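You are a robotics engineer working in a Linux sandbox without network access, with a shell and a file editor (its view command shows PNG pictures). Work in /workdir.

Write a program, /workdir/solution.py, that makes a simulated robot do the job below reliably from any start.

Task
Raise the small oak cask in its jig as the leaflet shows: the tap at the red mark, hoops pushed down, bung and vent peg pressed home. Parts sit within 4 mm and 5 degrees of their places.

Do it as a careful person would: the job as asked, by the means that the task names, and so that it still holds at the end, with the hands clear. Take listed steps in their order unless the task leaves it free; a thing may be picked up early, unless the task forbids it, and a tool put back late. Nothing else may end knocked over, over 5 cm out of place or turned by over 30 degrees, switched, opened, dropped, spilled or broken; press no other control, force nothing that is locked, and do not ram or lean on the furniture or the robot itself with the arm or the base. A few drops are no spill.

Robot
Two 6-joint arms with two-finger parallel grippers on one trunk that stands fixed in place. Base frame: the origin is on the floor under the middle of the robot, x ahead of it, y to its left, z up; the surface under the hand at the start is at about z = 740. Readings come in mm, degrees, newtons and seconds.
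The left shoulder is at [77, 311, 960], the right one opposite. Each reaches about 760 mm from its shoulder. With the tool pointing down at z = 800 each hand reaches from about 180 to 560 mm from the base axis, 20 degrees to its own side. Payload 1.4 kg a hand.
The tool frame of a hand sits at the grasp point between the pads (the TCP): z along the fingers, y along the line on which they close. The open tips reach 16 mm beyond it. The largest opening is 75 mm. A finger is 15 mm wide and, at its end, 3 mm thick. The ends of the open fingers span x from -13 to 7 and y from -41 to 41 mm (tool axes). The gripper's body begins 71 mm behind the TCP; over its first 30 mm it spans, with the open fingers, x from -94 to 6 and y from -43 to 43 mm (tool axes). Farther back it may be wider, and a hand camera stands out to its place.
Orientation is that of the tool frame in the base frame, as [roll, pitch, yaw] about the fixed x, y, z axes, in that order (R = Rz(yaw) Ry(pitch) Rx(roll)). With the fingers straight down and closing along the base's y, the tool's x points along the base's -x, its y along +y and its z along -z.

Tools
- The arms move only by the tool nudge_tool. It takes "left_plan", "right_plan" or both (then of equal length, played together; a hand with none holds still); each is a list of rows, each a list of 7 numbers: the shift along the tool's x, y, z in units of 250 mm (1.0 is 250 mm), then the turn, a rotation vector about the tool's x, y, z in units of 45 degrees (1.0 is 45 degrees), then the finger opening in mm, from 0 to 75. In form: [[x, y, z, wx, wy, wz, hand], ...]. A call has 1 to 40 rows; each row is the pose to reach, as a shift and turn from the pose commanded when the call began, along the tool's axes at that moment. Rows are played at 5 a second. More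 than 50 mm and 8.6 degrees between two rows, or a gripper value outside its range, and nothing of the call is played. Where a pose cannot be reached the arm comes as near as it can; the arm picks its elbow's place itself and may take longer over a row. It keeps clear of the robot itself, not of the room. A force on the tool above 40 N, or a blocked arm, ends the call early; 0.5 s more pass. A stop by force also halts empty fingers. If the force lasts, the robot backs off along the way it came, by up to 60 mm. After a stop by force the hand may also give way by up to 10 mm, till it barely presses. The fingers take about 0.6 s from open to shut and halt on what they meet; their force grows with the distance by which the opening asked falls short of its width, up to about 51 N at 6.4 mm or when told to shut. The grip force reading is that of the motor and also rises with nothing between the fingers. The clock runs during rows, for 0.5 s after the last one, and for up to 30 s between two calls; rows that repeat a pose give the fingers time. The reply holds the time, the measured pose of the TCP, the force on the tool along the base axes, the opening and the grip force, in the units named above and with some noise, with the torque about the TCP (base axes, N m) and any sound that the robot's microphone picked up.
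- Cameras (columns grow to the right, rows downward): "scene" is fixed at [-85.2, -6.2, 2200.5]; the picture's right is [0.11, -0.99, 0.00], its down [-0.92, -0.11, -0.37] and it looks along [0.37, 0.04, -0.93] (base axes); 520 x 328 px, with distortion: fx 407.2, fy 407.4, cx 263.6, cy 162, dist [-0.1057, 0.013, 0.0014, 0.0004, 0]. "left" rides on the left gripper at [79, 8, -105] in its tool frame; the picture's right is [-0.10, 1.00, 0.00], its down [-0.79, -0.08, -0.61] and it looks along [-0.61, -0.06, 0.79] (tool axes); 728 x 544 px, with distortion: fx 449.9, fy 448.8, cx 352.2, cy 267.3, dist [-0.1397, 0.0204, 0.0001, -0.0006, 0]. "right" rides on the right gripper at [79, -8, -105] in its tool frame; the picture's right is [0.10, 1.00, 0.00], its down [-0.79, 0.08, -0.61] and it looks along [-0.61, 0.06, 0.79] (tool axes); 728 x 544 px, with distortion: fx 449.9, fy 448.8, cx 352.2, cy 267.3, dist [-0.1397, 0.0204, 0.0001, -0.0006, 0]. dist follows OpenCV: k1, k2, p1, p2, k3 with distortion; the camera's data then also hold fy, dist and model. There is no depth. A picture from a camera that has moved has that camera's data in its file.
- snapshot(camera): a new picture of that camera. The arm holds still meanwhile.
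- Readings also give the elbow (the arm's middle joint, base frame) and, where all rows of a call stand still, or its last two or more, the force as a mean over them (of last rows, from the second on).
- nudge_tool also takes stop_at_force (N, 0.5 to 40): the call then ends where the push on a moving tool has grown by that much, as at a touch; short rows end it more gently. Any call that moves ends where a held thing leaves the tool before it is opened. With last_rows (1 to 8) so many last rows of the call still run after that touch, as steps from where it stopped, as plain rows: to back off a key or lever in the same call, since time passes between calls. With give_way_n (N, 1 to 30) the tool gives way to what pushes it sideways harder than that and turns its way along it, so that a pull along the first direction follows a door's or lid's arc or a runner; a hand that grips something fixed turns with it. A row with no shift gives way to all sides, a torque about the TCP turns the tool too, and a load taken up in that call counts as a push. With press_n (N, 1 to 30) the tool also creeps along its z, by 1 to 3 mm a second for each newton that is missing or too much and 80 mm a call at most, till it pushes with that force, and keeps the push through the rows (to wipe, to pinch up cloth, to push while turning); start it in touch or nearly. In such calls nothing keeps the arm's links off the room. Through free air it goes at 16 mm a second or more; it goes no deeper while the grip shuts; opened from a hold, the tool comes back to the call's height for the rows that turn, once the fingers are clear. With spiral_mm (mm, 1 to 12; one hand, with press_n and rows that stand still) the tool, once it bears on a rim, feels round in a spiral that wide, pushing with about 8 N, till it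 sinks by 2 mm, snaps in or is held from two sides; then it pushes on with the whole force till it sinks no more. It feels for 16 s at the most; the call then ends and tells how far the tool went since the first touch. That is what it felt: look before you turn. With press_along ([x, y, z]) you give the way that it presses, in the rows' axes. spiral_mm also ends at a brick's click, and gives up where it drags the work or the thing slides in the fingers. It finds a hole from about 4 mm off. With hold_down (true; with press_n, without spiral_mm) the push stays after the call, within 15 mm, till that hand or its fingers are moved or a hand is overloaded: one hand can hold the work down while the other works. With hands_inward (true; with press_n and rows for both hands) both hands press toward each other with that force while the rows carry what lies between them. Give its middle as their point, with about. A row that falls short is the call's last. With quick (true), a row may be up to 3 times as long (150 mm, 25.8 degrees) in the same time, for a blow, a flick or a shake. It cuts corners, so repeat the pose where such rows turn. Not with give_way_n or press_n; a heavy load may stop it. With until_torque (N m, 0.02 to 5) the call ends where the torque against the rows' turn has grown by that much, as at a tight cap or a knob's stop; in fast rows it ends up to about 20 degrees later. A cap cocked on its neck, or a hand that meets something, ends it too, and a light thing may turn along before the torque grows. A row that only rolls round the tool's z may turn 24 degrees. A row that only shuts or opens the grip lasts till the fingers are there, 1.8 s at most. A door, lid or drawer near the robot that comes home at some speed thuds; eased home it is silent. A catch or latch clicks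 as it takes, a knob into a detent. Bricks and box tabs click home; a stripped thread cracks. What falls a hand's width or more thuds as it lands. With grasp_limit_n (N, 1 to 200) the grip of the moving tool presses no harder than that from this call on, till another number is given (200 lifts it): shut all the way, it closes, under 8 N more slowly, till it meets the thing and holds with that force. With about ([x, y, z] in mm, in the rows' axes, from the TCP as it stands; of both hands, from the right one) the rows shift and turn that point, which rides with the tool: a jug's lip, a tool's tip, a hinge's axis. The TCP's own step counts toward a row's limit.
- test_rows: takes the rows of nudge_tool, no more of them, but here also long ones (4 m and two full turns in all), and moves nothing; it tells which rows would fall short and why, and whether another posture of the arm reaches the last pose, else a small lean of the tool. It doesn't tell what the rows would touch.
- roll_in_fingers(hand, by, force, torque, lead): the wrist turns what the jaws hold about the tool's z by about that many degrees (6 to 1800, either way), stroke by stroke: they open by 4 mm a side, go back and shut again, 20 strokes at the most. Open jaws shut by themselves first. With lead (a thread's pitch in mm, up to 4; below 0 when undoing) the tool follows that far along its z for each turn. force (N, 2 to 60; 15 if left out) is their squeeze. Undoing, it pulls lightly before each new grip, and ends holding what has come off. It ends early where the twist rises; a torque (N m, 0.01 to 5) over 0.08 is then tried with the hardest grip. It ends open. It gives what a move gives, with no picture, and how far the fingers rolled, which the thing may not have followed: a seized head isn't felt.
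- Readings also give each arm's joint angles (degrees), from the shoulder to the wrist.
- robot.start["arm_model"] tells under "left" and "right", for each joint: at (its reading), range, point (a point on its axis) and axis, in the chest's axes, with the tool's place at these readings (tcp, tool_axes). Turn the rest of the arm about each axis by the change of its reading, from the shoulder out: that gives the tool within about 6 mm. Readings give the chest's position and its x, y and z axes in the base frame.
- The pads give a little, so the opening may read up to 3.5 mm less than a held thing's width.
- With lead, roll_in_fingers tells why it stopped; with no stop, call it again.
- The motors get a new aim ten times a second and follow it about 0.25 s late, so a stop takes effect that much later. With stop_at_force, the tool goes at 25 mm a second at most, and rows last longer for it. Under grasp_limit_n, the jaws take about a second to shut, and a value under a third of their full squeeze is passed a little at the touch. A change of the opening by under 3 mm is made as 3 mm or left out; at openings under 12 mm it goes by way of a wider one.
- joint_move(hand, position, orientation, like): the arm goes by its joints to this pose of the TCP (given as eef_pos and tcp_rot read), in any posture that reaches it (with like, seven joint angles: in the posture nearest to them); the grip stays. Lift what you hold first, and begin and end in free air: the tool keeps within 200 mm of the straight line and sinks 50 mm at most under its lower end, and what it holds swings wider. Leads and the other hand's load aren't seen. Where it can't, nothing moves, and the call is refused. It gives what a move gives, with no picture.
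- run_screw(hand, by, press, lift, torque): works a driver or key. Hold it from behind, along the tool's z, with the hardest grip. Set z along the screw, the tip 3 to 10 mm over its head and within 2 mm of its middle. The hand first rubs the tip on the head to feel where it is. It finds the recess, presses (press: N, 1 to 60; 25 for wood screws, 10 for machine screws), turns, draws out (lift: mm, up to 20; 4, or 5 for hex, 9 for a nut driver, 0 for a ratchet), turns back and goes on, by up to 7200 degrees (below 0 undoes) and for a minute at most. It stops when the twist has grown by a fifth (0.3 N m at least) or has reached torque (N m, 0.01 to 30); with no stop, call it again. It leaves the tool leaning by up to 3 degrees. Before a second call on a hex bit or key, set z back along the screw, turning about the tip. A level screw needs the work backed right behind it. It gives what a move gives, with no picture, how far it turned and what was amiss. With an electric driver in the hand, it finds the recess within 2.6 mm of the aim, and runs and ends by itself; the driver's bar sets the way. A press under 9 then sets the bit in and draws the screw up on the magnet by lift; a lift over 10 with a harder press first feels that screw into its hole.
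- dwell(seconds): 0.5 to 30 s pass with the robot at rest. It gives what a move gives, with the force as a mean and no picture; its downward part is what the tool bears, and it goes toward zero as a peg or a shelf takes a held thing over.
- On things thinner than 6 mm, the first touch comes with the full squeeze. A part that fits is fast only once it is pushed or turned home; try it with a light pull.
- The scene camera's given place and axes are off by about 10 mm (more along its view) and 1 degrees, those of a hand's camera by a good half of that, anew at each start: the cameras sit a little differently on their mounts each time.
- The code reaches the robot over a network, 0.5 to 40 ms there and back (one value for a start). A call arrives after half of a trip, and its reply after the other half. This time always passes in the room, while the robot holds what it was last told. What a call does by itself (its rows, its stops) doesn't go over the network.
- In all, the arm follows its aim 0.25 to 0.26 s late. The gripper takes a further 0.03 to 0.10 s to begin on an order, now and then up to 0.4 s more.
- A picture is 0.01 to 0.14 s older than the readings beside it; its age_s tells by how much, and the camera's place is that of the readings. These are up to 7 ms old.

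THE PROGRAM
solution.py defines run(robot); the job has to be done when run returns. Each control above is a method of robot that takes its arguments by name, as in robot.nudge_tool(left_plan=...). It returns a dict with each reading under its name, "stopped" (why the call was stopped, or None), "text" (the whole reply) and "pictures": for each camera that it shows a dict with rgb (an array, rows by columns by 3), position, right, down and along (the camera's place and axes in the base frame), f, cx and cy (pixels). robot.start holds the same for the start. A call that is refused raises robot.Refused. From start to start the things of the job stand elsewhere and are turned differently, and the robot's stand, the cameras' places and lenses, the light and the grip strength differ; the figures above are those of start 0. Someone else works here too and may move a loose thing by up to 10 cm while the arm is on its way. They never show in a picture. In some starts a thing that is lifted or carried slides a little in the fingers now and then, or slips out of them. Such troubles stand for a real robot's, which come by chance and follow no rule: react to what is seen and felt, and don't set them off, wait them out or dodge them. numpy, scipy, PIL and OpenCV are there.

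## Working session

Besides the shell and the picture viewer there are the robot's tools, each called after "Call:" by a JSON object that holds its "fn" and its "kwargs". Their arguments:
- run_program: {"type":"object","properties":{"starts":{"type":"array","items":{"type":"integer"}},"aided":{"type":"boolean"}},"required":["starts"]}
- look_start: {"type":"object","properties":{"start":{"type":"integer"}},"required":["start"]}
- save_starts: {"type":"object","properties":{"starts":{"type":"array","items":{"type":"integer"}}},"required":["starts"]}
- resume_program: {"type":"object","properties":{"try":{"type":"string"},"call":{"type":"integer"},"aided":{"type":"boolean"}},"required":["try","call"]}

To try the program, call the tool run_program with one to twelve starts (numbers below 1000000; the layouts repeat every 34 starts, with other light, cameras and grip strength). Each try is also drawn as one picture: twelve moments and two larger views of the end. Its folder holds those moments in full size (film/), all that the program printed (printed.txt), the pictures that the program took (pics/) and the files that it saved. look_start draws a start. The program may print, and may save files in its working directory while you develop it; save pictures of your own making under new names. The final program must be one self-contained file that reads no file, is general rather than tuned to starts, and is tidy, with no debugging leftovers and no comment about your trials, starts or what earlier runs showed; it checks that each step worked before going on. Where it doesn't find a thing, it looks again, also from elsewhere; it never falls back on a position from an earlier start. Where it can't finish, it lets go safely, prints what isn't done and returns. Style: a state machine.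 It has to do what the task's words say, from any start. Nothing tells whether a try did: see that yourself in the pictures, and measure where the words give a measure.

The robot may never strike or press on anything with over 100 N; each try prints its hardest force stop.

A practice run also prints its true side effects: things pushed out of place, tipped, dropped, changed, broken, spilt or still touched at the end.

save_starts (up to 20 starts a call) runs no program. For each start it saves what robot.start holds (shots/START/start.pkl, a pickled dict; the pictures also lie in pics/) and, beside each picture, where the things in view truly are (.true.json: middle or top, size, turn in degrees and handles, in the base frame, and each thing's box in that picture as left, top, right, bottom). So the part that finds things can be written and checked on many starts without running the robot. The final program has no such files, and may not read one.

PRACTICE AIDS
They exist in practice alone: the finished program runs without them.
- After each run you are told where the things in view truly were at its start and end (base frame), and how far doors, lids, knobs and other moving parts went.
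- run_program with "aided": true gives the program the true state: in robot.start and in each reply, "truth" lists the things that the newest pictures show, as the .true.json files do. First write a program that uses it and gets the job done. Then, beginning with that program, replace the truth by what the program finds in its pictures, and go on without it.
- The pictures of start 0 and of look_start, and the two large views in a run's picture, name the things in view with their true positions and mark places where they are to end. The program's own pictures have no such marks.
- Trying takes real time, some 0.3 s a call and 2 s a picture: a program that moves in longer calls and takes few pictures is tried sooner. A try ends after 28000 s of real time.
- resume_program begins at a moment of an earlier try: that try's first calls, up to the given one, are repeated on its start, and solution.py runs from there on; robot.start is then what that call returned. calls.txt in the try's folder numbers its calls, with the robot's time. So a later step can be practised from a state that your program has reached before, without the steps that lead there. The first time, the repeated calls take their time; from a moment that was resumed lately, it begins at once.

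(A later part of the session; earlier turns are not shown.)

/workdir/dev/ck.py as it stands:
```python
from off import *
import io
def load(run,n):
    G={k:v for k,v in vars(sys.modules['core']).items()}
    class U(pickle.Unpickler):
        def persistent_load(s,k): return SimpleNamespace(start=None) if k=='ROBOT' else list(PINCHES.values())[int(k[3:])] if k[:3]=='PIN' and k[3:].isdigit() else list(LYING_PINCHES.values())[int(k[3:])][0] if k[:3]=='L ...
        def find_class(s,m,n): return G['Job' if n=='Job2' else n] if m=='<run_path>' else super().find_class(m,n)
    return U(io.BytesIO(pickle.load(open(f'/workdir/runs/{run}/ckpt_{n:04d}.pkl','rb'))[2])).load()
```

```bash
cd /workdir/dev; cat st.sh lg.sh; cat dbg.py job.py | head -220
```

```text
#!/bin/bash
# st.sh run : troubles and states other than the plain ones
for r in "$@"; do echo == $r; grep -E "STATE|TROUBLE|END|thrust|REPLY|recognise|stand |shoved|laid|leans|hooking" /workdir/runs/$r/log.txt | grep -v -E "STATE (fetch|recover|survey|finish|press)" | sed -E 's/^\[([0-9]+) [0-9]+s [0-9]+s\] +/\1 /; s/(first|second) rack stave [0-9]/st/g; s/ +/ /g; s/\[ /[/g; s/ \]/]/g; s/array//g' | cut -c1-170; done
#!/bin/bash
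# lg.sh run from to : compact log between call numbers
awk -v a=$2 -v b=$3 '{n=substr($1,2)+0; if(n>=a&&n<=b)print}' /workdir/runs/$1/log.txt | grep -v -E "${4:- fit#|CKPT}" | sed -E 's/^\[([0-9]+) [0-9]+s [0-9]+s\] +/\1 /; s/(first|second) rack stave [0-9]/st/g; s/ +/ /g; s/\[ /[/g; s/ \]/]/g' | cut -c1-${5:-150}
# ---- practice only
import pickle as _pk, time as _tm, sys as _sys, traceback as _tb
np.set_printoptions(precision=1,suppress=True,linewidth=200)
DBG=SimpleNamespace(snaps=0,calls=0,fits=[],truth={},t0=_tm.time(),clock=0,log=[])
SHAPES={k:v for k,v in list(globals().items()) if isinstance(v,Shape)}
_LOG=open('log.txt','w')
def P(*a):
    print('[%d %ds %ds]'%(DBG.calls,DBG.clock,_tm.process_time()),*[('%.2f'%x if isinstance(x,(float,np.floating)) else x) for x in a],file=_LOG,flush=True)
class Rec:
    def __init__(s,r): s._r=r; s.start=r.start; s.Refused=r.Refused; [p.__setitem__('id','000_'+c) for c,p in (r.start.get('pictures') or {}).items()]; DBG.truth=r.start.get('truth',[])
    def __getattr__(s,n):
        f=getattr(s._r,n)
        def g(**k):
            r=f(**k); DBG.calls+=1; DBG.clock=r.get('clock',DBG.clock)
            for c,p in (r.get('pictures') or {}).items(): p['id']='%03d_%s'%(DBG.calls,c); p['k']=DBG.snaps; DBG.snaps+=1
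            if r.get('truth'): DBG.truth=r['truth']
            if r.get('stopped') or any(w in r['text'] for w in ('short','heard')): P('REPLY',n,r.get('stopped'),[l for l in r['text'].split('\n') if 'short' in l or not l.startswith(('left','right','chest','clock','stop'))])
            if 'clock' in r and 'left_eef_pos' in r: DBG.last=r
            return r
        return g
_vinit=View.__init__
def _vi(s,picture,at,hand=None):
    _vinit(s,picture,at,hand); s.meta={k:v for k,v in picture.items() if k!='rgb'}
View.__init__=_vi
def _sh(sh):
    for k,v in SHAPES.items():
        if v is sh: return k
    return ('raw',sh.planes,sh.kinds,sh.tubes,sh.edges,sh.corners)
_fit=fit
def fit(views,bodies,scene,loose,coarse=()):
    ids={}; B=[]
    def ref(b):
        if b not in ids: ids[b]=len(B); B.append([b,b.pose.copy()])
        return ids[b]
    rec=dict(call=DBG.calls,by=_sys._getframe(1).f_code.co_name,views=[(v.meta,v.pose.copy(),v.hand,[ref(b) for b in scene(v)]) for v in views],bodies=[ref(b) for b in bodies])
    key=lambda t:('v',views.index(t)) if isinstance(t,View) else ('b',ref(t))
    rec['loose']=[([key(t) for t in l.seats if not isinstance(t,View) or t in views],l.sigma,l.frame,l in coarse) for l in loose]
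    r=_fit(views,bodies,scene,loose,coarse)
    rec['B']=[(b.name,_sh(b.shape),p,b.pose.copy()) for b,p in B]; rec['after']=[v.pose.copy() for v in views]; rec['res']=[vars(r[b]) for b in bodies]
    DBG.fits.append(rec)
    if rec['by'] not in QUIET: P(' fit#%d'%(len(DBG.fits)-1),rec['by'],[v.meta['id'] for v in views][:3],' '.join('%s %.2f/%.2f/%d'%(b.name,r[b].share,r[b].faint,r[b].count) for b in bodies if r[b].count),*[l.state*l.sigma for l in loose[:4]])
    return r
QUIET={'sight_fingers','sight_jig','refine'}
def guarded(f):
    def run(robot):
        try: f(Rec(robot))
        except BaseException as e: _tb.print_exc(file=_LOG); _LOG.flush(); print('CRASH',repr(e))
        _pk.dump((DBG.fits,DBG.log,DBG.snaps),open('fits.pkl','wb'))
    return run
import io as _io, glob as _gl
def _glob_ids():
    G={k:v for k,v in globals().items() if isinstance(v,(Shape,Pinch,type)) and not k.startswith('_') and getattr(v,'__module__',None)==Shape.__module__}
    G.update({'PIN%d'%i:p for i,p in enumerate(PINCHES.values())}); G.update({'LIE%d'%i:p[0] for i,p in enumerate(LYING_PINCHES.values()) if i>1}); return G
def ckpt(tag,obj,robot):
    G={id(v):k for k,v in _glob_ids().items()}
    class K(_pk.Pickler):
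        def persistent_id(s,o): return 'ROBOT' if o is robot else G.get(id(o))
    f=_io.BytesIO(); K(f).dump(obj)
    key=(round(DBG.last['clock'],1),tuple(np.round(DBG.last['left_eef_pos'],1)),tuple(np.round(DBG.last['right_eef_pos'],1)))
    _pk.dump((key,DBG.calls,f.getvalue()),open('ckpt_%04d.pkl'%DBG.calls,'wb')); P('CKPT',tag)
def restore(robot):
    st=robot.start
    if not st.get('clock'): return None
    G=_glob_ids(); best=None
    for f in _gl.glob('/workdir/runs/*/ckpt_*.pkl'):
        key,calls,data=_pk.load(open(f,'rb')); d=abs(key[0]-st['clock'])/20+norm(np.subtract(key[1],st['left_eef_pos']))+norm(np.subtract(key[2],st['right_eef_pos']))
        if best is None or d<best[0]: best=(d,f,calls,data)
    class U(_pk.Unpickler):
        def persistent_load(s,k): return robot if k=='ROBOT' else G[k]
    DBG.calls=best[2]; DBG.last=st; P('RESUME',best[1],best[0]); return U(_io.BytesIO(best[3])).load()
def truth(name,near=None):
    T=[t for t in DBG.truth if name in t['name']]
    return T if near is None else min(T,key=lambda t:norm(np.subtract(t['centre'],near)),default=None)
def ut(T): return untwist(T)

def _wrap(name,after):
    f=globals()[name]
    def g(*a,**k):
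        r=f(*a,**k); after(r,*a,**k); return r
    globals()[name]=g
_off=offset
def _rel(b):
    c=DBG.cell; J=c.bodies['jig'].pose
    if b.shape in (STAVE,TAP_STAVE):
        k=int(norm(apply(J@SLOTS,[FOOT])[:,0]-apply(b.pose,FOOT)).argmin()); return k,_off(J@SLOTS[k],b,FOOT),ut(inv(J@SLOTS[k])@b.pose)[3:]
    T=inv(J)@b.pose; return T[:3,3],np.degrees(T[:2,2]),round(float(heading(T[:,0])),1)
_wrap('bear',lambda r,arm,target,force,point=(0,0,0),*a,**k: P('  bear',np.array(force,float),'->',*_rel(arm.held),'w',arm.width))
_wrap('steer',lambda r,arm,target,point=(0,0,0),*a,**k: P('  steer',_off(target,arm.held,point)))
_wrap('locate',lambda r,cell,views,anchors,body,*a,**k: P('  locate',body.name,r and '%.2f/%.2f/%d'%(r.share,r.faint,r.count),*(_rel(body) if norm(body.pose[:2,3]-cell.bodies['jig'].pose[:2,3])<60 else ())))
_wrap('reach_for',lambda r,cell,m: P('  reached',m.body.name,m.arm.hand,'lean %d'%np.degrees(np.arccos(-m.grasp[2,2])).round(),'skew %d'%untwist(m.grasp@inv(m.hold))[5].round(),'err',apply(m.arm.tool(),[0,0,12])-apply(m.body.pose@m.grasp,[0,0,12])))
_wrap('pick',lambda r,cell,m: P('  picked',m.body.name,m.arm.hand,'w',m.arm.width,'q',m.arm.q))
_wrap('watch',lambda r,cell,arm,points,*a,**k: P('  watch from',(arm.tool()@arm.calibration.mount())[:3,3]-points.mean(0)))
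_ease=Arm.ease
def _e(s,T,step=4.0,force=None,point=(0,0,0),fade=8,tremor=1.8):
    q0=s.q.copy(); _ease(s,T,step,force,point,fade,tremor)
    DBG.log.append(('ease',DBG.calls,s.hand,q0,s.solve(np.reshape(T,(-1,4,4))[-1])[0],s.q.copy(),s.command.copy(),s.held and s.held.name,force,fade,tremor,s.sag.copy(),s.force.copy()))
Arm.ease=_e
_play=Arm.play
def _p(s,Q):
    A=np.r_[[s.q],Q]; lead=s.lead(Q[-1]).copy(); _play(s,Q); DBG.log.append(('play',s.hand,A[-4:],s.q.copy(),lead,s.held and s.held.name))
Arm.play=_p
DBG.n=('',)
def tr(*n):
    return ' '.join('%s%s/%s'%(t['name'].split()[0],tuple(int(x) for x in t['centre']),t['tilt']) for t in DBG.truth if any(k in t['name'] for k in n))
def tilts():
    d={int(round(((t['yaw']+90)%360)/36))%10:t['tilt'] for t in DBG.truth if 'stave' in t['name'] and norm(np.subtract(t['centre'][:2],DBG.cell.bodies['jig'].pose[:2,3]))<90}
    return ''.join(str(min(9,int(d[k]))) if k in d else '-' for k in range(10))
def tnear(b):
    t=truth(b.name.split()[-1] if b.name in SEATS else 'stave',b.centre()); return t and (t['name'],(np.array(t['centre'])-b.centre()).round(),t['yaw'],t['tilt'])
_wrap('rim_lines',lambda r,*a:P('  leans',r[0],tilts(),'clarity',(r[1]*10).round()))
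_ph=plan_hooking
def plan_hooking(cell):
    r=_ph(cell)
    if _sys._getframe(1).f_code.co_name=='fit_copper_hoop': P('  hooking slot %.1f'%((r[0]-180)%360/36),*r[1:])
    return r
_wrap('hoop_heights',lambda r,cell,v,h:P('  heights',r,tnear(h)))
_wrap("recognise",lambda r,cell,v,b,l,g,*a:P('  recognise',r,len(v),len(g),b.centre(),'tilt',tilt(b.pose),'z',b.pose[:3,2],'x',b.pose[:3,0],tnear(b)))
_wrap('follow_stand',lambda r,cell,v,b:P('  stand',b.name,b.pose[:2,3],heading(b.pose[:,0])))
_wrap('lay_down',lambda r,cell,m,*a:P('  laid down',m.body.centre(),tnear(m.body)))
_wrap('shove',lambda r,cell,b:P('  shoved to',b.centre(),tnear(b)))
_wrap('plan_shove',lambda r,cell,b:P('  shoved plan',r[0],r[1].hand,'lean',180-tilt(r[2]),'x',r[2][:3,0],tnear(b)))
_sh0=Arm.shut
def _s(s,*a,**k): _sh0(s,*a,**k); P('  shut',s.width)
Arm.shut=_s
_th=Arm.thrust
def _t(s,T,f,p): _th(s,T,f,p); P('  thrust',f[2],s.held and _rel(s.held),s.cell.snapped,s.force)
Arm.thrust=_t
_wrap('work_in',lambda r,arm,*a:P('  work_in',r))
HOOK={}; FIRST='choose'
class Job2(Job):
    def run(s,state):
        while state:
            n=state.__name__; m=s.move
            if n=='choose':
                s.cell.note(s.cell.robot.dwell(seconds=0.5)); ckpt('choose',s,s.cell.robot)
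                if m: P('DONE',m.body.name,m.body.stand and m.body.stand.name,tnear(m.body),tilts())
                if 'choose' in HOOK and HOOK['choose'](s): return
            elif n=='fetch': P('STATE fetch',m.body.name,m.arm.hand,'pinch',STAVE_PINCHES.index(m.pinch) if m.pinch in STAVE_PINCHES else '','lean %d'%np.degrees(np.arccos(-m.grasp[2,2])).round(),'from',slot_of(s.cell,m.body),'slot',getattr(m,'slot',''))
            elif n!='place': P('STATE',n)
            try:
                if n in HOOK and n!='choose': HOOK[n](s)
                state=state()
            except Exception as t:
                s.trouble,s.setbacks=t,s.setbacks+1
                P('TROUBLE',n,s.setbacks,repr(t))
                if not isinstance(t,Trouble): _tb.print_exc(file=_LOG); _LOG.flush()
                state=s.recover if s.setbacks<PATIENCE else s.give_up
        P('END',[p.name for p in s.remaining()] if s.surveyed else 'unsurveyed'); print('END left',len(s.remaining()) if s.surveyed else 'all','clock',DBG.clock)
@guarded
def run(robot):
    job=restore(robot)
    if isinstance(job,Cell):
        cell,job=job,Job2(robot); job.cell=cell; cell.snapped=False; job.surveyed=True; cell.fences=[f for f in cell.fences if f is not getattr(cell,'unseen',0)]
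        for b in cell.bodies.values(): b.__dict__.setdefault('stand',None)
    job=job or Job2(robot); DBG.cell=job.cell; job.origins={}; job.__dict__.setdefault('arranged',0)
    job.run(getattr(job,FIRST) if job.surveyed else job.survey)
```

```bash
cd /workdir; for r in 61 85; do echo == $r; dev/st.sh 052_start$r | grep -v -E "recognise True|STATE (search|inspect|arrange)|leans" | cut -c1-220 | head -70; done
```

```text
== 61
== 052_start61
91 shoved plan [0. 90. 0.] left lean 51.00 x [0.3 0.9 -0.4] ('cask bottom', ([6., 1., 0.]), -95.0, 0)
100 shoved to [687.6 135.1 750.6] ('cask bottom', ([27., -22., 0.]), -97.0, 0)
135 shoved plan [-15.6 88.6 0.] left lean 63.00 x [0.5 0.9 -0.2] ('cask bottom', ([6., 2., -7.]), -58.0, 0)
144 shoved to [721.5 179. 757.8] ('cask bottom', ([18., 1., -7.]), -65.0, 0)
195 TROUBLE fetch 1 Trouble('the left fingers do not come free')
673 hooking slot 3.2 [6. -9. 0.] [-1. 4. 0.]
693 TROUBLE place 1 Trouble('the copper hoop has not gone over the staves')
714 hooking slot 9.8 [-12. 2. 0.] [1. 0. 0.]
847 thrust -15.00 (([-0.6, -0.4, 165.4]), ([-0. , 0.2]), 39.8) False [0.3 1.3 2.1]
848 REPLY nudge_tool None ['heard: snap']
848 thrust -24.00 (([-1.9, -1.3, 161.4]), ([0.3, 0.5]), 39.9) True [-1.8 -1.2 -1.3]
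890 thrust -15.00 (([-1.4, -2.1, 181.5]), ([0.5, 0.5]), 20.0) False [-1. -1.1 -1.7]
892 thrust -15.00 (([0. , -1.2, 181.]), ([-0.2, -0.3]), 20.1) False [2. 1.7 2.4]
893 thrust -24.00 (([-1.7, -1.3, 178.9]), ([0. , 0.1]), 20.1) False [-0.9 -0.6 3.1]
894 REPLY nudge_tool stopped in row 10 (right hand): the arm was blocked; the commanded pose is now the measured one []
894 thrust -31.00 (([1. , 4.1, 176.9]), ([-0.8, -0.9]), 20.5) False [-4.2 -3.1 2.8]
895 REPLY nudge_tool stopped in row 12 (right hand): the arm was blocked; the commanded pose is now the measured one ['heard: snap']
895 thrust -37.00 (([-0.2, 4. , 173.2]), ([-0.9, -0.9]), 20.7) True [-4.7 -4.1 4.5]
900 TROUBLE press 1 Trouble('the right fingers do not come free')
914 stand tray [547.7 -349.2] -13.11
932 thrust -15.00 (([-3.9, 1.9, 180.2]), ([0.3, -1.]), 9.5) False [-1.6 0.8 1.2]
933 thrust -24.00 (([-4.4, 2. , 179.8]), ([0.5, -1.]), 9.5) False [-0.3 -0.8 6.]
934 REPLY nudge_tool stopped in row 11 (left hand): the arm was blocked; the commanded pose is now the measured one []
934 thrust -31.00 (([-6.6, 1.4, 177.9]), ([0.8, -1.1]), 9.3) False [-1.7 1.9 5.]
934 TROUBLE press 2 Trouble('the peg has left its hole under the push')
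947 TROUBLE place 3 Trouble('the peg is not seen in the fingers')
954 laid down [390. 450. 758.2] None
967 stand tray [547.7 -349.2] -13.11
967 recognise False 3 18 [571. -354.6 765.2] tilt 0.00 z [-0. 0. 1.] x [1. -0.2 0.] None
989 stand tray [547.7 -349.2] -13.11
989 recognise False 9 18 [571. -354.6 765.2] tilt 0.00 z [-0. 0. 1.] x [1. -0.2 0.] None
1047 REPLY nudge_tool None ["right hand out of reach, approached as far as the arm can: row 1 (row 1: the arm can't take that pose from this posture; short by 8.0 mm and 
1047 TROUBLE search 4 Trouble('the right arm was kept from its pose')
1048 REPLY nudge_tool stopped in row 3 (right hand): the arm was blocked; the commanded pose is now the measured one []
1048 TROUBLE search 5 Trouble('the left arm was stopped in row 3 (right hand): the arm was blocked; the commanded pose is now the measured one')
1061 stand tray [547.7 -349.2] -13.11
1061 recognise False 3 18 [571. -354.6 765.2] tilt 0.00 z [-0. 0. 1.] x [1. -0.2 0.] None
1083 stand tray [547.7 -349.2] -13.11
1083 recognise False 9 18 [571. -354.6 765.2] tilt 0.00 z [-0. 0. 1.] x [1. -0.2 0.] None
1141 stand tray [543.7 -347.] -12.48
1147 recognise False 29 6 [525.7 88.8 938.2] tilt 8.39 z [-0.1 -0.1 1.] x [1. 0.2 0.1] None
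1147 TROUBLE search 6 Trouble('the peg cannot be found')
1160 stand tray [543.7 -347.] -12.48
1160 recognise False 3 18 [567.1 -352.2 765.2] tilt 0.02 z [-0. 0. 1.] x [1. -0.2 0.] None
1182 stand tray [543.7 -347.] -12.48
1182 recognise False 9 18 [567.1 -352.2 765.2] tilt 0.02 z [-0. 0. 1.] x [1. -0.2 0.] None
1240 stand tray [543.3 -347.] -12.56
1247 TROUBLE arrange 7 Trouble('the fingertips cannot get at the peg')
1247 STATE give_up
1249 END ['peg']
== 85
== 052_start85
89 shoved plan [-9.7 55.1 0.] left lean 45.00 x [0.4 0.9 -0.2] ('cask bottom', ([-13., -12., 0.]), -98.0, 0)
97 shoved to [698.3 204.9 750.8] ('cask bottom', ([-3., -10., 0.]), -106.0, 0)
696 laid down [330. 180. 748.4] ('copper hoop', ([-5., -3., -0.]), 23.0, 0)
720 hooking slot 4.5 [10. -4. 0.] [-3. 1. 0.]
739 TROUBLE place 1 Trouble('the copper hoop has not gone over the staves')
756 hooking slot 6.2 [7. 7. 0.] [0. 0. 0.]
884 thrust -15.00 (([-1.9, -2.2, 164.2]), ([0.4, 0.3]), 20.2) False [-1.7 -1.9 -1.5]
885 REPLY nudge_tool None ['heard: snap']
885 thrust -24.00 (([-1.4, -1.3, 159.]), ([0.8, 0.6]), 20.3) True [1.8 1. -0.4]
904 TROUBLE fetch 1 Trouble('the fingers have missed the peg')
917 stand tray [518.3 -287.6] 9.47
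924 TROUBLE arrange 2 Trouble('the fingertips cannot get at the peg')
937 stand tray [517.4 -286.7] 9.57
944 shoved plan [-0. -90. 0.] right lean 27.00 x [-0.9 -0. -0.4] None
952 shoved to [566.5 -369.6 748.4] None
965 stand tray [505.2 -342.] -35.89
965 recognise False 3 18 [524.7 -356.1 765.2] tilt 0.01 z [0. -0. 1.] x [0.8 -0.6 -0.] None
987 stand tray [506.9 -343.4] -35.98
994 shoved plan [-84.6 -30.8 0.] right lean 33.00 x [0.4 -0.9 -0.1] None
1003 shoved to [555.5 -105.2 745.3] None
1016 stand tray [510.2 -345.8] -35.99
1023 shoved plan [-84.6 -30.8 0.] right lean 21.00 x [0.4 -0.9 -0.1] None
1032 shoved to [481.1 -128.1 746.9] None
1045 stand tray [506.9 -345.1] -36.16
1045 recognise False 3 18 [526.2 -359.3 765.2] tilt 0.01 z [-0. 0. 1.] x [0.8 -0.6 0.] None
1067 stand tray [504.8 -342.8] -36.02
1074 TROUBLE arrange 3 Trouble('the fingertips cannot get at the peg')
1087 stand tray [506.2 -343.7] -35.99
1087 recognise False 3 18 [525.6 -357.8 765.2] tilt 0.01 z [-0. -0. 1.] x [0.8 -0.6 -0.] None
1109 stand tray [506.7 -343.] -35.99
1109 recognise False 9 18 [526.1 -357.1 765.2] tilt 0.01 z [-0. -0. 1.] x [0.8 -0.6 -0.] None
1168 stand tray [506. -342.7] -36.00
1168 recognise False 27 18 [525.4 -356.8 765.1] tilt 0.01 z [-0. -0. 1.] x [0.8 -0.6 -0.] None
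1168 TROUBLE search 4 Trouble('the peg cannot be found')
1181 stand tray [506.2 -343.] -35.97
1181 recognise False 3 18 [525.7 -357.1 765.3] tilt 0.01 z [-0. -0. 1.] x [0.8 -0.6 -0.] None
1203 stand tray [506.8 -342.8] -36.02
1203 recognise False 9 18 [526.3 -356.9 765.2] tilt 0.01 z [-0. -0. 1.] x [0.8 -0.6 0.] None
1262 stand tray [506.9 -344.] -36.01
1262 recognise False 27 18 [526.3 -358.1 765.1] tilt 0.01 z [-0. 0. 1.] x [0.8 -0.6 0.] None
1262 TROUBLE search 5 Trouble('the peg cannot be found')
1275 stand tray [506.4 -343.6] -36.01
1275 recognise False 3 18 [525.9 -357.7 765.2] tilt 0.01 z [-0. -0. 1.] x [0.8 -0.6 0.] None
1297 stand tray [506.9 -343.2] -36.04
1297 recognise False 9 18 [526.3 -357.3 765.2] tilt 0.01 z [-0. -0. 1.] x [0.8 -0.6 0.] None
1356 stand tray [507.1 -343.8] -36.00
1356 recognise False 27 18 [526.5 -357.9 765.2] tilt 0.01 z [-0. 0. 1.] x [0.8 -0.6 0.] None
1356 TROUBLE search 6 Trouble('the peg cannot be found')
1369 stand tray [506.7 -343.6] -36.03
1369 recognise False 3 18 [526.1 -357.7 765.2] tilt 0.00 z [-0. -0. 1.] x [0.8 -0.6 0.] None
1391 stand tray [506.9 -343.6] -36.05
1391 recognise False 9 18 [526.3 -357.7 765.2] tilt 0.01 z [-0. -0. 1.] x [0.8 -0.6 0.] None
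1450 stand tray [507. -343.6] -35.98
1450 recognise False 27 18 [526.4 -357.7 765.1] tilt 0.01 z [-0. 0. 1.] x [0.8 -0.6 0.] None
1450 TROUBLE search 7 Trouble('the peg cannot be found')
1450 STATE give_up
1452 END ['peg']
```

```bash
cd /workdir; dev/lg.sh 052_start85 884 955 'CKPT' 200; ls runs/052_start85 | head -60; cat runs/052_start85/printed.txt | tail -20
```

```text
884 thrust -15.00 (array([-1.9, -2.2, 164.2]), array([0.4, 0.3]), 20.2) False [-1.7 -1.9 -1.5]
885 REPLY nudge_tool None ['heard: snap']
885 thrust -24.00 (array([-1.4, -1.3, 159.]), array([0.8, 0.6]), 20.3) True [1.8 1. -0.4]
890 DONE bung jig ('rubber bung', array([-13., -10., 0.]), -68.0, 1) 1000000000
890 STATE fetch peg right pinch lean 55 from None slot None
893 fit#388 align ['893_right'] tray 0.95/0.00/36 [3.3 0.5 0. 0.1 -0.2 0.2]
893 fit#389 locate ['893_right'] tray 0.95/0.00/34 peg 0.71/0.78/21 [-2.5 0.5 0.9 -0.1 0.3 -0.] [2.1 0.4 -0.4 -0.4 0.2 -0.]
893 fit#390 locate ['893_right'] tray 0.95/0.00/35 peg 0.74/0.78/21 [-6.2 0.8 1.6 -0. 1.1 -0.] [0.7 0.1 -0.1 -0.1 0. 0.]
893 locate peg 0.71/0.78/21
896 fit#391 align ['896_right'] tray 0.96/0.75/43 [-0.9 -0.2 -0.2 0.3 -0. 0.]
896 fit#392 locate ['896_right'] tray 0.96/0.75/43 peg 0.73/0.77/22 [-2.3 0. -0.1 -0. -0.2 0.] [-0. -0. 0. 0.1 0. 0.]
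896 fit#393 locate ['896_right'] tray 0.96/0.75/43 peg 0.80/0.72/21 [-4.3 0.1 0.1 -0.6 -0.1 -0.1] [-0. -0. 0. 0.1 0. 0.]
896 locate peg 0.73/0.77/22
899 reached peg right lean 55 skew 0 err [-0.6 1. 1.]
900 shut 0.00
904 TROUBLE fetch 1 Trouble('the fingers have missed the peg')
904 STATE recover
904 STATE search
917 stand tray [518.3 -287.6] 9.47
917 recognise True 3 18 [469.6 -295.2 746.] tilt 90.13 z [0.3 -1. -0.] x [0. -0. 1.] None
918 watch from [-75.9 -115.3 147.2]
921 watch from [-90.2 55.6 161.3]
923 recognise True 5 6 [469.6 -296. 745.9] tilt 89.83 z [0.2 -1. 0.] x [-0. 0. 1.] None
924 DONE peg None None 1000000000
924 STATE arrange
924 TROUBLE arrange 2 Trouble('the fingertips cannot get at the peg')
924 STATE recover
924 STATE search
937 stand tray [517.4 -286.7] 9.57
937 recognise True 3 18 [566.5 -278.7 748.3] tilt 88.16 z [0.1 -1. 0.] x [-0. 0. 1.] None
938 watch from [-72.5 -115.8 147.4]
941 watch from [-73.3 63.5 159.2]
943 recognise True 5 6 [566.5 -279.6 748.4] tilt 88.33 z [0.1 -1. 0.] x [-0. 0. 1.] None
944 DONE peg None None 1000000000
944 STATE arrange
944 shoved plan [-0. -90. 0.] right lean 27.00 x [-0.9 -0. -0.4] None
947 fit#466 align ['947_right'] [0. 0. 0. 0. 0. 0.]
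952 shoved to [566.5 -369.6 748.4] None
952 STATE search
calls.txt
ckpt_0062.pkl
ckpt_0089.pkl
ckpt_0118.pkl
ckpt_0132.pkl
ckpt_0147.pkl
ckpt_0180.pkl
ckpt_0216.pkl
ckpt_0251.pkl
ckpt_0286.pkl
ckpt_0318.pkl
ckpt_0353.pkl
ckpt_0415.pkl
ckpt_0450.pkl
ckpt_0484.pkl
ckpt_0516.pkl
ckpt_0553.pkl
ckpt_0593.pkl
ckpt_0634.pkl
ckpt_0676.pkl
ckpt_0697.pkl
ckpt_0773.pkl
ckpt_0809.pkl
ckpt_0848.pkl
ckpt_0890.pkl
ckpt_0924.pkl
ckpt_0944.pkl
ckpt_0994.pkl
ckpt_1023.pkl
ckpt_1074.pkl
film
film.png
fits.pkl
log.txt
pics
printed.txt
solution.py
Giving up: the peg cannot be found. Not in place: peg.
END left 1 clock 3096.4
```

```bash
cd /workdir/dev; cat src/35_parts* src/36_parts* src/70_grasp*
```

```text
FINGER_FRONT = np.array([[6.3, 1.6, 15.8], [6.4, 4.06, 5.0], [6.7, 7.0, -12.9], [6.0, 18.3, -37.5], [8.0, 23.7, -57.0]])
FINGER_BACK = np.array([[-3.9, -0.3, 15.8], [-14.15, -0.3, 5.0], [-30.0, 0.6, -12.9], [-46.5, 0.8, -37.5], [-80.0, 0.6, -57.0]])


@lru_cache(60)
def hand_shape(width):
    """The gripper in its tool frame at an opening; only the finger edges that are known well are marked."""
    shape = Shape(3.0)
    for side in (1, -1):
        front, back = [(line + [0, width / 2, 0]) * [1, side, 1] for line in (FINGER_FRONT, FINGER_BACK)]
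        inner, outer = front.copy(), back.copy()
        inner[:, 1] = side * width / 2
        outer[:, 1] += side * np.array([1.9, 3.5, 4.5, 8.0, 20.0])
        for k in range(4):
            shape.block(np.concatenate([line[k:k + 2] for line in (front, back, inner, outer)]), "hand", False)
            shape.line(front[k], front[k + 1])
            if k < 3 and width > 45:
                shape.line(back[k], back[k + 1])
        shape.line(front[0], inner[0] - [0, side * 0.2, 0])
    shape.box(-96, 8, -45, 45, -86, -57, "unknown", False)
    return shape.box(-80, -10, -35, 35, -240, -86, "unknown", False)


def stave_shape(tap):
    """A stave in the cask's frame: it stands on z = 0 with its round face toward +x."""
    shape, half = Shape(4.5), np.radians(17.85)

    def section(z, outer):
        a = np.linspace(-half, half, 7)
        return np.r_[np.c_[outer * np.cos(a), outer * np.sin(a), np.full(7, z)],
                     [(52.8, side * 52.8 * np.tan(half), z) for side in (1, -1)]]

    for run in STAVE_RUNS:
        for lower, upper in zip(run, run[1:]):
            shape.block(np.r_[section(*lower), section(*upper)], "oak")
    angles = np.linspace(-half, half, 5)
    for pair in zip(angles, angles[1:]):
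        shape.block([(r * np.cos(a), r * np.sin(a), z) for a in pair for r, z in STAVE_RIM], "oak")
    for box in TAP if tap else ():
        shape.box(*box, "brass", False)
    return shape


STAVE_RUNS = [[(0, 62.4), (20.5, 62.4)], [(20.5, 64), (42, 68.1), (62, 70.1), (91.8, 70.1)],
              [(91.8, 67.6), (107, 67.2), (130, 65)], [(130, 62.5), (142, 62.3)]]
STAVE_RIM = [(62.3, 142), (62, 146), (60.6, 150), (57, 150), (56.5, 142)]
TAP = [(66, 97, -7.5, 7.5, 34, 50), (83, 93, -4.5, 4.5, 27, 36), (84, 92, -15, 15, 50, 59)]
STAVE, TAP_STAVE = stave_shape(False), stave_shape(True)
FOOT = np.array([57.6, 0.0, 0.0])
JIG = (Shape().box(-95, 90, -90, 90, 0, 14, "jig").tube(68.3, 75.3, 13, 22, "jig")
       .prism(ring(55.4, 0, 10, 18), 13, 28, "jig").prism([(-93.7, -12.3), (-93.7, 12.3), (-76.5, 0)], 14.7, 15, "mark"))
IRON = Shape().tube(62.7, 64.85, 0, 20, "iron")
COPPER = Shape().tube(67.8, 69.3, 0, 16, "copper")
BOTTOM = Shape().prism(ring(55.3, 0, 10), 0, 8.3, "lid").box(-40, 40, -8, 8, 1, 22, "lid")
HEAD = Shape(6.0).tube(10.3, 55.7, 0, 8, "lid").tube(10.3, 18.8, 1, 21, "lid")
BUNG = Shape(3.0).tube(4.1, 14.6, 13, 28, "rubber").tube(4.1, 10, 0, 13.5, "rubber")
PEG = Shape(2.5).tube(0, 6, 13, 36.5, "pine").tube(0, 4, 0, 13.5, "pine")
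RACK = Shape().box(-135.5, 135.5, -27, 37.1, 0, 26.2, "pine")
TRAY = Shape(5.0).box(-50, 50, -22, 22, 0, 19.4, "pine")
SOCKETS = [shift(52 * k, 1, 6) @ turn(2, -90) @ turn(1, 1.0) @ shift(-61, 0, 0) for k in range(-2, 3)]
TRAY_SEATS = {"bung": shift(-25.5, 0, 7), "peg": shift(24, 0, 7)}
WEIGHTS = {STAVE: 0.45, TAP_STAVE: 0.6, IRON: 1.2, COPPER: 0.85, BOTTOM: 0.55, HEAD: 0.55, BUNG: 0.1, PEG: 0.0}


def resting(shape, roll, pitch):
    """The pose of a shape that is rolled about its z, tipped over, and laid on the plane z = 0."""
    turned = turn(1, -pitch) @ turn(2, roll) @ shift(*-shape.middle)
    return shift(0, 0, -apply(turned, shape.corners)[:, 2].min()) @ turned


FALLEN = {STAVE: [(0, 90), (180, 90), (108, 90), (-108, 90)], TAP_STAVE: [(0, 90), (180, 110), (85, 90), (-85, 90)],
          BUNG: [(0, 0), (0, 90)], PEG: [(0, 0), (0, 90)]}


# ---------------------------------------------------------------- choosing grasps

class Pinch:
    """The ways to pinch a part: at spots on its top whose y is the closing line, leaning about that line.

    With a skew the fingers come down turned by so many degrees, and their squeeze turns the part square to them.
    """

    def __init__(self, spots, width, depth, clearance, lift, skews=(0,), cost=0.0, squeeze=200):
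        self.width, self.depth, self.lift, self.squeeze = width, depth, lift, squeeze
        skew, flip, lean = grid(skews, [0, 180], np.arange(-20, 71, 5))
        ahead = 3.5 * np.clip(lean / 30, -1, 1)
        tools = (shift(0, 0, (5.1 - np.abs(ahead)) * np.abs(np.sin(np.radians(lean))) - depth)
                 @ turn(2, flip) @ DOWN @ turn(1, -lean) @ shift(-1.2 - ahead, 0, -15.8))
        spots = spots.reshape(-1, 1, 4, 4)
        self.poses, self.holds = [(spots @ each).reshape(-1, 4, 4) for each in (turn(2, skew) @ tools, tools)]
        self.ups = np.repeat(spots[:, 0, :3, 2], len(tools), axis=0)
        self.leans, self.skews = np.tile(lean, len(spots)), np.tile(skew, len(spots))
        self.costs = (self.leans / 35) ** 2 + (self.skews / 35) ** 2 + cost
        self.opening = width + 2 * clearance


AROUND = turn(2, np.arange(0, 360, 10))
PINCHES = {
    IRON: Pinch(AROUND @ shift(0, 63.7, 20), 2, 11, 11, 30),
    COPPER: Pinch(AROUND @ shift(0, 68.5, 16), 2, 10, 11, 30),
    BOTTOM: Pinch(shift([-26, -13, 0, 13, 26], 0, 22), 16, 13, 10, 30),
    HEAD: Pinch(AROUND[:18] @ shift(0, 0, 21), 37.5, 12, 10, 30),
    BUNG: Pinch(AROUND[:18] @ shift(0, 0, 28), 29, 10, 9, 30, squeeze=30),
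    PEG: Pinch(AROUND[:18] @ shift(0, 0, 36.5), 12, 13, 9, 30),
}
TURNING = Pinch(shift([-15, 0, 15], 0, 22), 16, 12.5, 29.5, 30, np.arange(-60, 61, 10))
BY_FACES = Pinch(shift(57.6, 0, 150) @ turn(2, 90), 8.0, 17.5, 11, 36)
BY_SIDES = Pinch(shift(59.3, 0, 150), 38, 16, 8, 34, cost=1.0)
BY_TIP = Pinch(shift(59.3, 0, 150), 38, 10, 8, 34, cost=5.0)
STAVE_PINCHES = BY_FACES, BY_SIDES, BY_TIP
ALONG = shift(0, 0, [50, 65, 80, 95])
BY_EDGES = Pinch(ALONG[:, None] @ shift([70, 52.8], 0, 0) @ turn(2, [0, 180]) @ turn(1, 90), 42, 12.5, 9, 45)
BY_BELLY = Pinch(shift(61.4, [21, -21], 78) @ turn(2, [90, -90]) @ turn(1, 90), 16, 22, 11, 45)
LYING_PINCHES = {
    STAVE: (BY_EDGES, BY_BELLY),
    TAP_STAVE: (BY_EDGES, BY_BELLY),
    BUNG: (Pinch(AROUND @ shift(14.6, 0, 21) @ turn(1, 90), 29, 21, 10, 35, squeeze=30),),
    PEG: (Pinch(AROUND @ shift(6, 0, 28) @ turn(1, 90), 12, 9.5, 10, 35),),
}
RELEASE = 9.0
AWKWARD = 60.0      # the cost of a grasp for which the part must first be moved


def lying(body):
    return body.shape in LYING_PINCHES and tilt(body.pose) > 45


def raised(T, lift):
    """A pose moved up by a height, or along a vector."""
    return shift(*(lift if np.ndim(lift) else lift * UP)) @ T


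def tipped(T, azimuth, out, z, tip):
    """Upright poses shifted toward an azimuth and up, and tipped so that that side is lower."""
    side = turn(2, azimuth - heading(T[..., 0]))
    return T @ side @ shift(out, 0, z) @ turn(1, tip) @ inv(side)


def strain(arm, tools, lift, stretch=False):
    """Postures for tool poses and for the same poses lifted, and a cost that grows toward the joints' limits.

    Fine work needs a bent elbow; otherwise the arm may stretch.
    """
    q, room = arm.calibration.solve(np.stack([tools, raised(tools, lift)]))
    room = np.minimum(room, (q[..., 2] - (5 if stretch else 12)) / 3).min(0)
    return q, np.where(room > 3.5, 7 / np.maximum(room, 1), np.inf)


def nearness(gap, least):
    return np.where(gap > least, 2 / np.maximum(gap, 0.5), np.inf)


def rate(arm, tools, width, lift, skip=(), least=1.5, stretch=False):
    """What each tool pose costs an arm that comes from above; endless where it cannot be taken."""
    q, cost = strain(arm, tools, lift, stretch)
    able = np.isfinite(cost)
    if able.any():
        with arm.unbiased():
            gap = arm.gaps(q[:, able], width, (*skip, arm.cell.other(arm)), loaded=False).min(0)
        cost[able] += nearness(gap, least)
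    return cost


def plan_hooking(cell):
    """The azimuth toward which the copper hoop is best hooked over the leaning staves.

    With it come the hoop's shifts from the cask's axis that leave most room: hooked, and drawn across.
    """
    tops = np.concatenate([apply(stave.pose, ring(61, 150, 21)[[-1, 0, 1]]) for stave in cell.staves()])
    tops, plans = (tops - cell.bodies["jig"].pose[:3, 3]) * [1, 1, 0], []
    shifts = np.stack(grid(np.arange(-17, 18), np.arange(-17, 18), [0]), -1)
    for azimuth in range(0, 360, 9):
        toward = np.cos(np.radians(heading(tops) - azimuth))
        spans = [cdist(shifts, points).max(1) for points in (tops[toward > -0.05], np.where(toward[:, None] > 0.3, 61 * unit(tops), tops))]
        least = [span.min() for span in spans]
        plans.append((max(least) + 0.2 * sum(least), azimuth, *(shifts[span.argmin()] for span in spans)))
    return min(plans, key=lambda plan: plan[0])[1:]


def leeway(arm, body, holds, targets):
    """What holds cost in view of how a part is tipped on top of the cask.

    The copper hoop is best held across from where it is hooked, so that the inner finger has room.
    """
    if body.shape is not COPPER:
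        outward = tipped(targets, heading(targets[0, :3, 3] - arm.kinematics.base), 5, 13, 5)
        return np.minimum(strain(arm, outward[:, None] @ holds, 0)[1], 4)
    azimuth, hooked, _ = plan_hooking(arm.cell)
    toward = (targets[:, None] @ holds - targets[:, None])[..., :3, 3] @ turn(2, azimuth)[:3, 0]
    return np.maximum(40 + toward, 0) / 8 + strain(arm, tipped(raised(targets, hooked), azimuth, 0, 13, 8)[:, None] @ holds, -13)[1]


def cheapest(arm, body, pinch, holds, costs, targets):
    """The least total cost over holds and targets, with the index of each."""
    tools = targets[:, None] @ holds
    costs = costs + np.zeros(tools.shape[:2])
    if body.shape in (IRON, COPPER, HEAD) and (targets[:, 2, 3] > TABLE + 100).any():
        costs += leeway(arm, body, holds, targets)
    bound = strain(arm, tools, pinch.lift)[1] + costs
    order = np.argsort(bound, axis=None)[:np.isfinite(bound).sum()]
    for first in range(0, len(order), 200):
        target, hold = np.unravel_index(order[first:first + 200], bound.shape)
        total = costs[target, hold] + rate(arm, tools[target, hold], pinch.width + RELEASE, pinch.lift, [body], 0.3)
        if np.isfinite(total).any():
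            return total.min(), hold[total.argmin()], target[total.argmin()]
    return np.inf, None, None


def grasp_costs(arm, body, pinch):
    """What each way of pinching a body from above costs; the fingers may touch a lid itself."""
    costs, up = pinch.costs.copy(), pinch.ups @ body.pose[2, :3]
    above = up >= max(up.max() - 0.005, 0.7)
    skip = [body] * (body.shape in (BOTTOM, HEAD))
    costs[above] += np.minimum(rate(arm, body.pose @ pinch.poses[above], pinch.opening, pinch.lift, skip), AWKWARD)
    return np.where(above, costs, np.inf)


class Move:
    """An arm, a body, and one way of pinching it.

    A stave's move names its slot and, if the stave lies, the other arm's move that lifts it. A move that only
    shifts a part on the table names the spots that will do.
    """

    def __init__(self, arm, body, pinch, index, cost):
        self.arm, self.body, self.pinch, self.cost = arm, body, pinch, cost
        self.grasp, self.hold = pinch.poses[index], pinch.holds[index]
        self.slot, self.lifting, self.spots = None, None, None


def best_move(moves):
    return min(moves, key=lambda move: move.cost, default=None)


def plan_move(cell, body, targets):
    """The cheapest arm and grasp for moving a body to one of some targets; None if there is none."""
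    moves = []
    for arm, pinch in itertools.product(cell.arms.values(), LYING_PINCHES[body.shape] if lying(body) else [PINCHES[body.shape]]):
        costs = grasp_costs(arm, body, pinch)
        able = np.flatnonzero(np.isfinite(costs))
        cost, hold, _ = cheapest(arm, body, pinch, pinch.holds[able], costs[able], targets)
        if np.isfinite(cost):
            moves.append(Move(arm, body, pinch, able[hold], cost))
    return best_move(moves)


def ready(move):
    """Whether there is a move, and its part can be taken as it lies."""
    return move is not None and move.cost < AWKWARD


def plan_turn(cell, body, targets):
    """The cheapest skewed squeeze after which the bottom can be moved to a target; None if there is none."""
    moves = []
    for arm in cell.arms.values():
        costs = grasp_costs(arm, body, TURNING)
        for skew in set(TURNING.skews) - {0}:
            index = np.where(TURNING.skews == skew, costs, np.inf).argmin()
            move = Move(arm, body, TURNING, index, costs[index])
            with cell.without(body):
                later = plan_move(cell, Body(body.name, BOTTOM, body.pose @ move.grasp @ inv(move.hold)), targets) if ready(move) else None
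            if ready(later):
                move.cost += 2 * later.cost
                moves.append(move)
    return best_move(moves)


MEETINGS = on_table(*grid(range(300, 551, 50), range(-150, 251, 50), range(0, 360, 20), range(110, 311, 40))) @ shift(*-FOOT)


def meeting(arm, stave, giving, taking):
    """A free posture in which the other arm holds a stave out upright to an arm; None if there is none.

    Giving and taking are the strains of the two arms at the meeting places.
    """
    cell, giver, cost = arm.cell, arm.cell.other(arm), giving[1] + taking[1]
    order = np.argsort(cost)[:np.isfinite(cost).sum()]
    for k in order[::len(order) // 40 + 1]:
        with giver.unbiased(), arm.unbiased():
            spheres = giver.spheres(giving[0][:1, k], 65), arm.spheres(taking[0][0, k], BY_FACES.opening)
        load = apply(MEETINGS[k], stave.shape.skin()), 0.0
        if apart(*spheres)[0] > 35 and all(cell.gaps(*each, [stave]) > 25 for each in (*spheres, load)):
            return giving[0][0, k]
    return None


def plan_offers(arm, stave):
    """For some of an arm's grasps by the faces, the other arm's cheapest move that picks a lying stave up for it."""
    giver, offers = arm.cell.other(arm), {}
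    wanted = {k: strain(arm, MEETINGS @ BY_FACES.poses[k], BY_FACES.lift) for k in np.flatnonzero(np.isin(BY_FACES.leans, (20, 30, 40, 50)))}
    moves = [Move(giver, stave, pinch, k, cost) for pinch in LYING_PINCHES[stave.shape]
             for k, cost in enumerate(grasp_costs(giver, stave, pinch)) if np.isfinite(cost) and pinch.leans[k] % 10 == 0]
    for move in sorted(moves, key=lambda move: move.cost):
        giving = strain(giver, MEETINGS @ move.hold, 0)
        offers.update({k: move for k in wanted if k not in offers and meeting(arm, stave, giving, wanted[k]) is not None})
    return offers
```

```bash
cd /workdir; cat dev/show.py dev/pv.py | head -80; ls runs/052_start85/pics | wc -l; sed -n 885,905p runs/052_start85/calls.txt | cut -c1-200
```

```text
from off import *
r=Run(sys.argv[1]); ks=[]
for a in sys.argv[2:]:
    if a.startswith('-'): continue
    ks+=list(range(int(a.split(':')[0]),int(a.split(':')[1]))) if ':' in a else [int(a)]
o=dict(a[1:].split('=') for a in sys.argv[2:] if a.startswith('-'))
sc=float(o.get('s',1)); crop=tuple(map(int,o['c'].split(','))) if 'c' in o else None
ims=[im[:int(440*sc)] if not crop else im for k in ks for im in r.show(k,sc,crop,not o.get('b'))]
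sheet(ims,'/workdir/pics/a.png',int(o.get('n',2)),None,float(o.get('z',1)))
from off import *
r=Run(sys.argv[1]); ims=[]
for n in map(int,sys.argv[2:]):
    k=min(range(len(r.snaps)),key=lambda i:abs(r.snaps[i]-n)); im=gam(cv2.imread(r.files[k]),0.75); im=np.ascontiguousarray(cv2.resize(im,None,fx=0.6,fy=0.6,interpolation=cv2.INTER_AREA))
    cv2.putText(im,'%d %s'%(r.snaps[k],os.path.basename(r.files[k])),(4,16),0,0.5,(0,255,255),1,cv2.LINE_AA); ims.append(im)
sheet(ims,'/workdir/pics/a.png',3,None,1)
650
885 1860.9 s nudge_tool
886 1862.8 s nudge_tool
887 1864.0 s nudge_tool
888 1865.5 s nudge_tool
889 1867.0 s nudge_tool
890 1868.0 s dwell
891 1875.3 s nudge_tool
892 1876.3 s dwell
893 1876.3 s snapshot
894 1879.9 s nudge_tool
895 1880.9 s dwell
896 1880.9 s snapshot
897 1884.5 s nudge_tool
898 1887.2 s nudge_tool
899 1889.9 s nudge_tool
900 1891.9 s nudge_tool
901 1893.6 s nudge_tool
902 1895.1 s nudge_tool
903 1896.9 s nudge_tool
904 1898.2 s nudge_tool
905 1903.2 s nudge_tool
```

```bash
cd /workdir/dev; python show.py 052_start85 389 392; ls -la /workdir/pics/a.png
```

```text
-rw-r--r-- 1 agent agent 878050 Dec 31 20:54 /workdir/pics/a.png
```

View /workdir/pics/a.png

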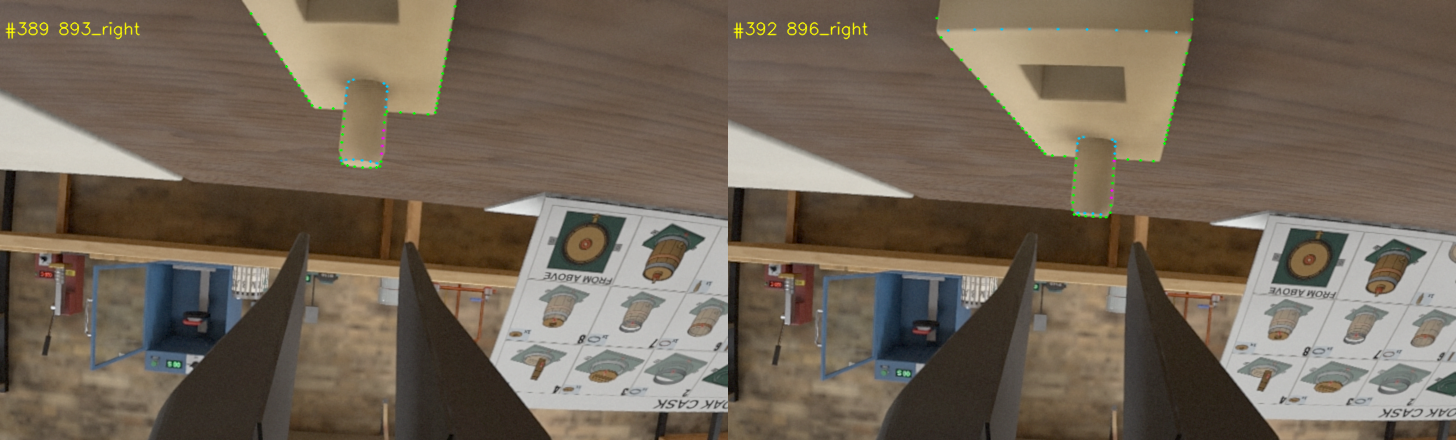

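```bash
cd /workdir; dev/lg.sh 052_start61 870 950 'CKPT| fit#' 220; cat dev/t56.py
```

```text
870 locate peg 0.69/0.69/52 [3.9 5.9 221.8] [-1.7 -1.8] 20.20
872 steer [0. -0.4 -0.7]
876 locate peg 0.68/0.68/64 [0. -0.8 200.6] [-0.5 -0.3] 20.20
879 steer [0.5 0.1 2.]
883 locate peg 0.69/0.68/64 [0.8 0.2 195.9] [-0.9 -0.6] 19.90
886 steer [-0.6 0.7 -2.5]
887 bear [-0. -0. -0.8] -> [0.8 0.7 186.7] [-0.2 -0.3] 20.00 w 12.30
889 bear [-0. -0. -4.] -> [-1.3 -1. 183.8] [0.4 0.2] 20.10 w 12.50
890 thrust -15.00 (array([-1.4, -2.1, 181.5]), array([0.5, 0.5]), 20.0) False [-1. -1.1 -1.7]
890 STATE press
891 shut 12.50
892 thrust -15.00 (array([0. , -1.2, 181.]), array([-0.2, -0.3]), 20.1) False [2. 1.7 2.4]
893 thrust -24.00 (array([-1.7, -1.3, 178.9]), array([0. , 0.1]), 20.1) False [-0.9 -0.6 3.1]
894 REPLY nudge_tool stopped in row 10 (right hand): the arm was blocked; the commanded pose is now the measured one []
894 thrust -31.00 (array([1. , 4.1, 176.9]), array([-0.8, -0.9]), 20.5) False [-4.2 -3.1 2.8]
895 REPLY nudge_tool stopped in row 12 (right hand): the arm was blocked; the commanded pose is now the measured one ['heard: snap']
895 thrust -37.00 (array([-0.2, 4. , 173.2]), array([-0.9, -0.9]), 20.7) True [-4.7 -4.1 4.5]
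900 TROUBLE press 1 Trouble('the right fingers do not come free')
900 STATE recover
901 STATE search
914 stand tray [547.7 -349.2] -13.11
914 recognise True 3 18 [527. 89.8 936.2] tilt 8.74 z [-0.1 -0.1 1.] x [1. 0.2 0.1] None
915 watch from [-128.3 -41.1 131.2]
918 watch from [-51.8 118.7 130.1]
920 recognise True 5 6 [525.3 88.6 938.3] tilt 9.02 z [-0.1 -0.1 1.] x [1. 0.2 0.1] None
921 DONE peg None None 0000011100
921 STATE press
924 locate peg 0.67/0.61/35 [-4.7 2.5 182.] [-4.6 -7.6] 9.90
927 locate peg 0.71/0.61/35 [-5.4 0.7 182.2] [-4.6 -7.6] 9.90
929 reached peg left lean 35 skew 0 err [1. -0.1 -0.8]
930 shut 12.30
931 shut 12.30
932 thrust -15.00 (array([-3.9, 1.9, 180.2]), array([0.3, -1.]), 9.5) False [-1.6 0.8 1.2]
933 thrust -24.00 (array([-4.4, 2. , 179.8]), array([0.5, -1.]), 9.5) False [-0.3 -0.8 6.]
934 REPLY nudge_tool stopped in row 11 (left hand): the arm was blocked; the commanded pose is now the measured one []
934 thrust -31.00 (array([-6.6, 1.4, 177.9]), array([0.8, -1.1]), 9.3) False [-1.7 1.9 5.]
934 TROUBLE press 2 Trouble('the peg has left its hole under the push')
934 STATE recover
937 watch from [-146.7 -218.7 124.7]
941 locate peg None [-11.5 3.9 194.9] [3.3 -1.2] 9.70
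943 steer [-0.1 0.5 -2.3]
947 locate peg None [0.2 1.5 199.] [0.8 -0.3] 10.10
947 TROUBLE place 3 Trouble('the peg is not seen in the fingers')
947 STATE recover
from ck import *
import glob
for d in sorted(glob.glob('/workdir/runs/050*'))+sorted(glob.glob('/workdir/runs/048*')):
    run=os.path.basename(d); n=int(sorted(glob.glob(d+'/ckpt*'))[0][-8:-4]); cell=load(run,n).cell
    fits,log,_=pickle.load(open(d+'/fits.pkl','rb')); out=[]; held=None
    for k,e in enumerate(log):
        if e[0]=='ease' and e[7]: held=e[7]
        if e[0]=='ease' and e[7] is None and e[9]==0 and e[10]==1.5:
            f=lambda q:cell.arms[e[2]].calibration.tool(q)[:3,3]
            nx=log[k+1]; up=f(nx[3])[2]-f(e[3])[2] if nx[0]=='play' else np.nan
            out.append('%s %d/%d/%d'%(held.split()[-1][:4] if 'rack' not in held else 's',(f(e[4])-f(e[3]))[2],(f(e[5])-f(e[3]))[2],up))
    print(run[-7:],'; '.join(out))
```

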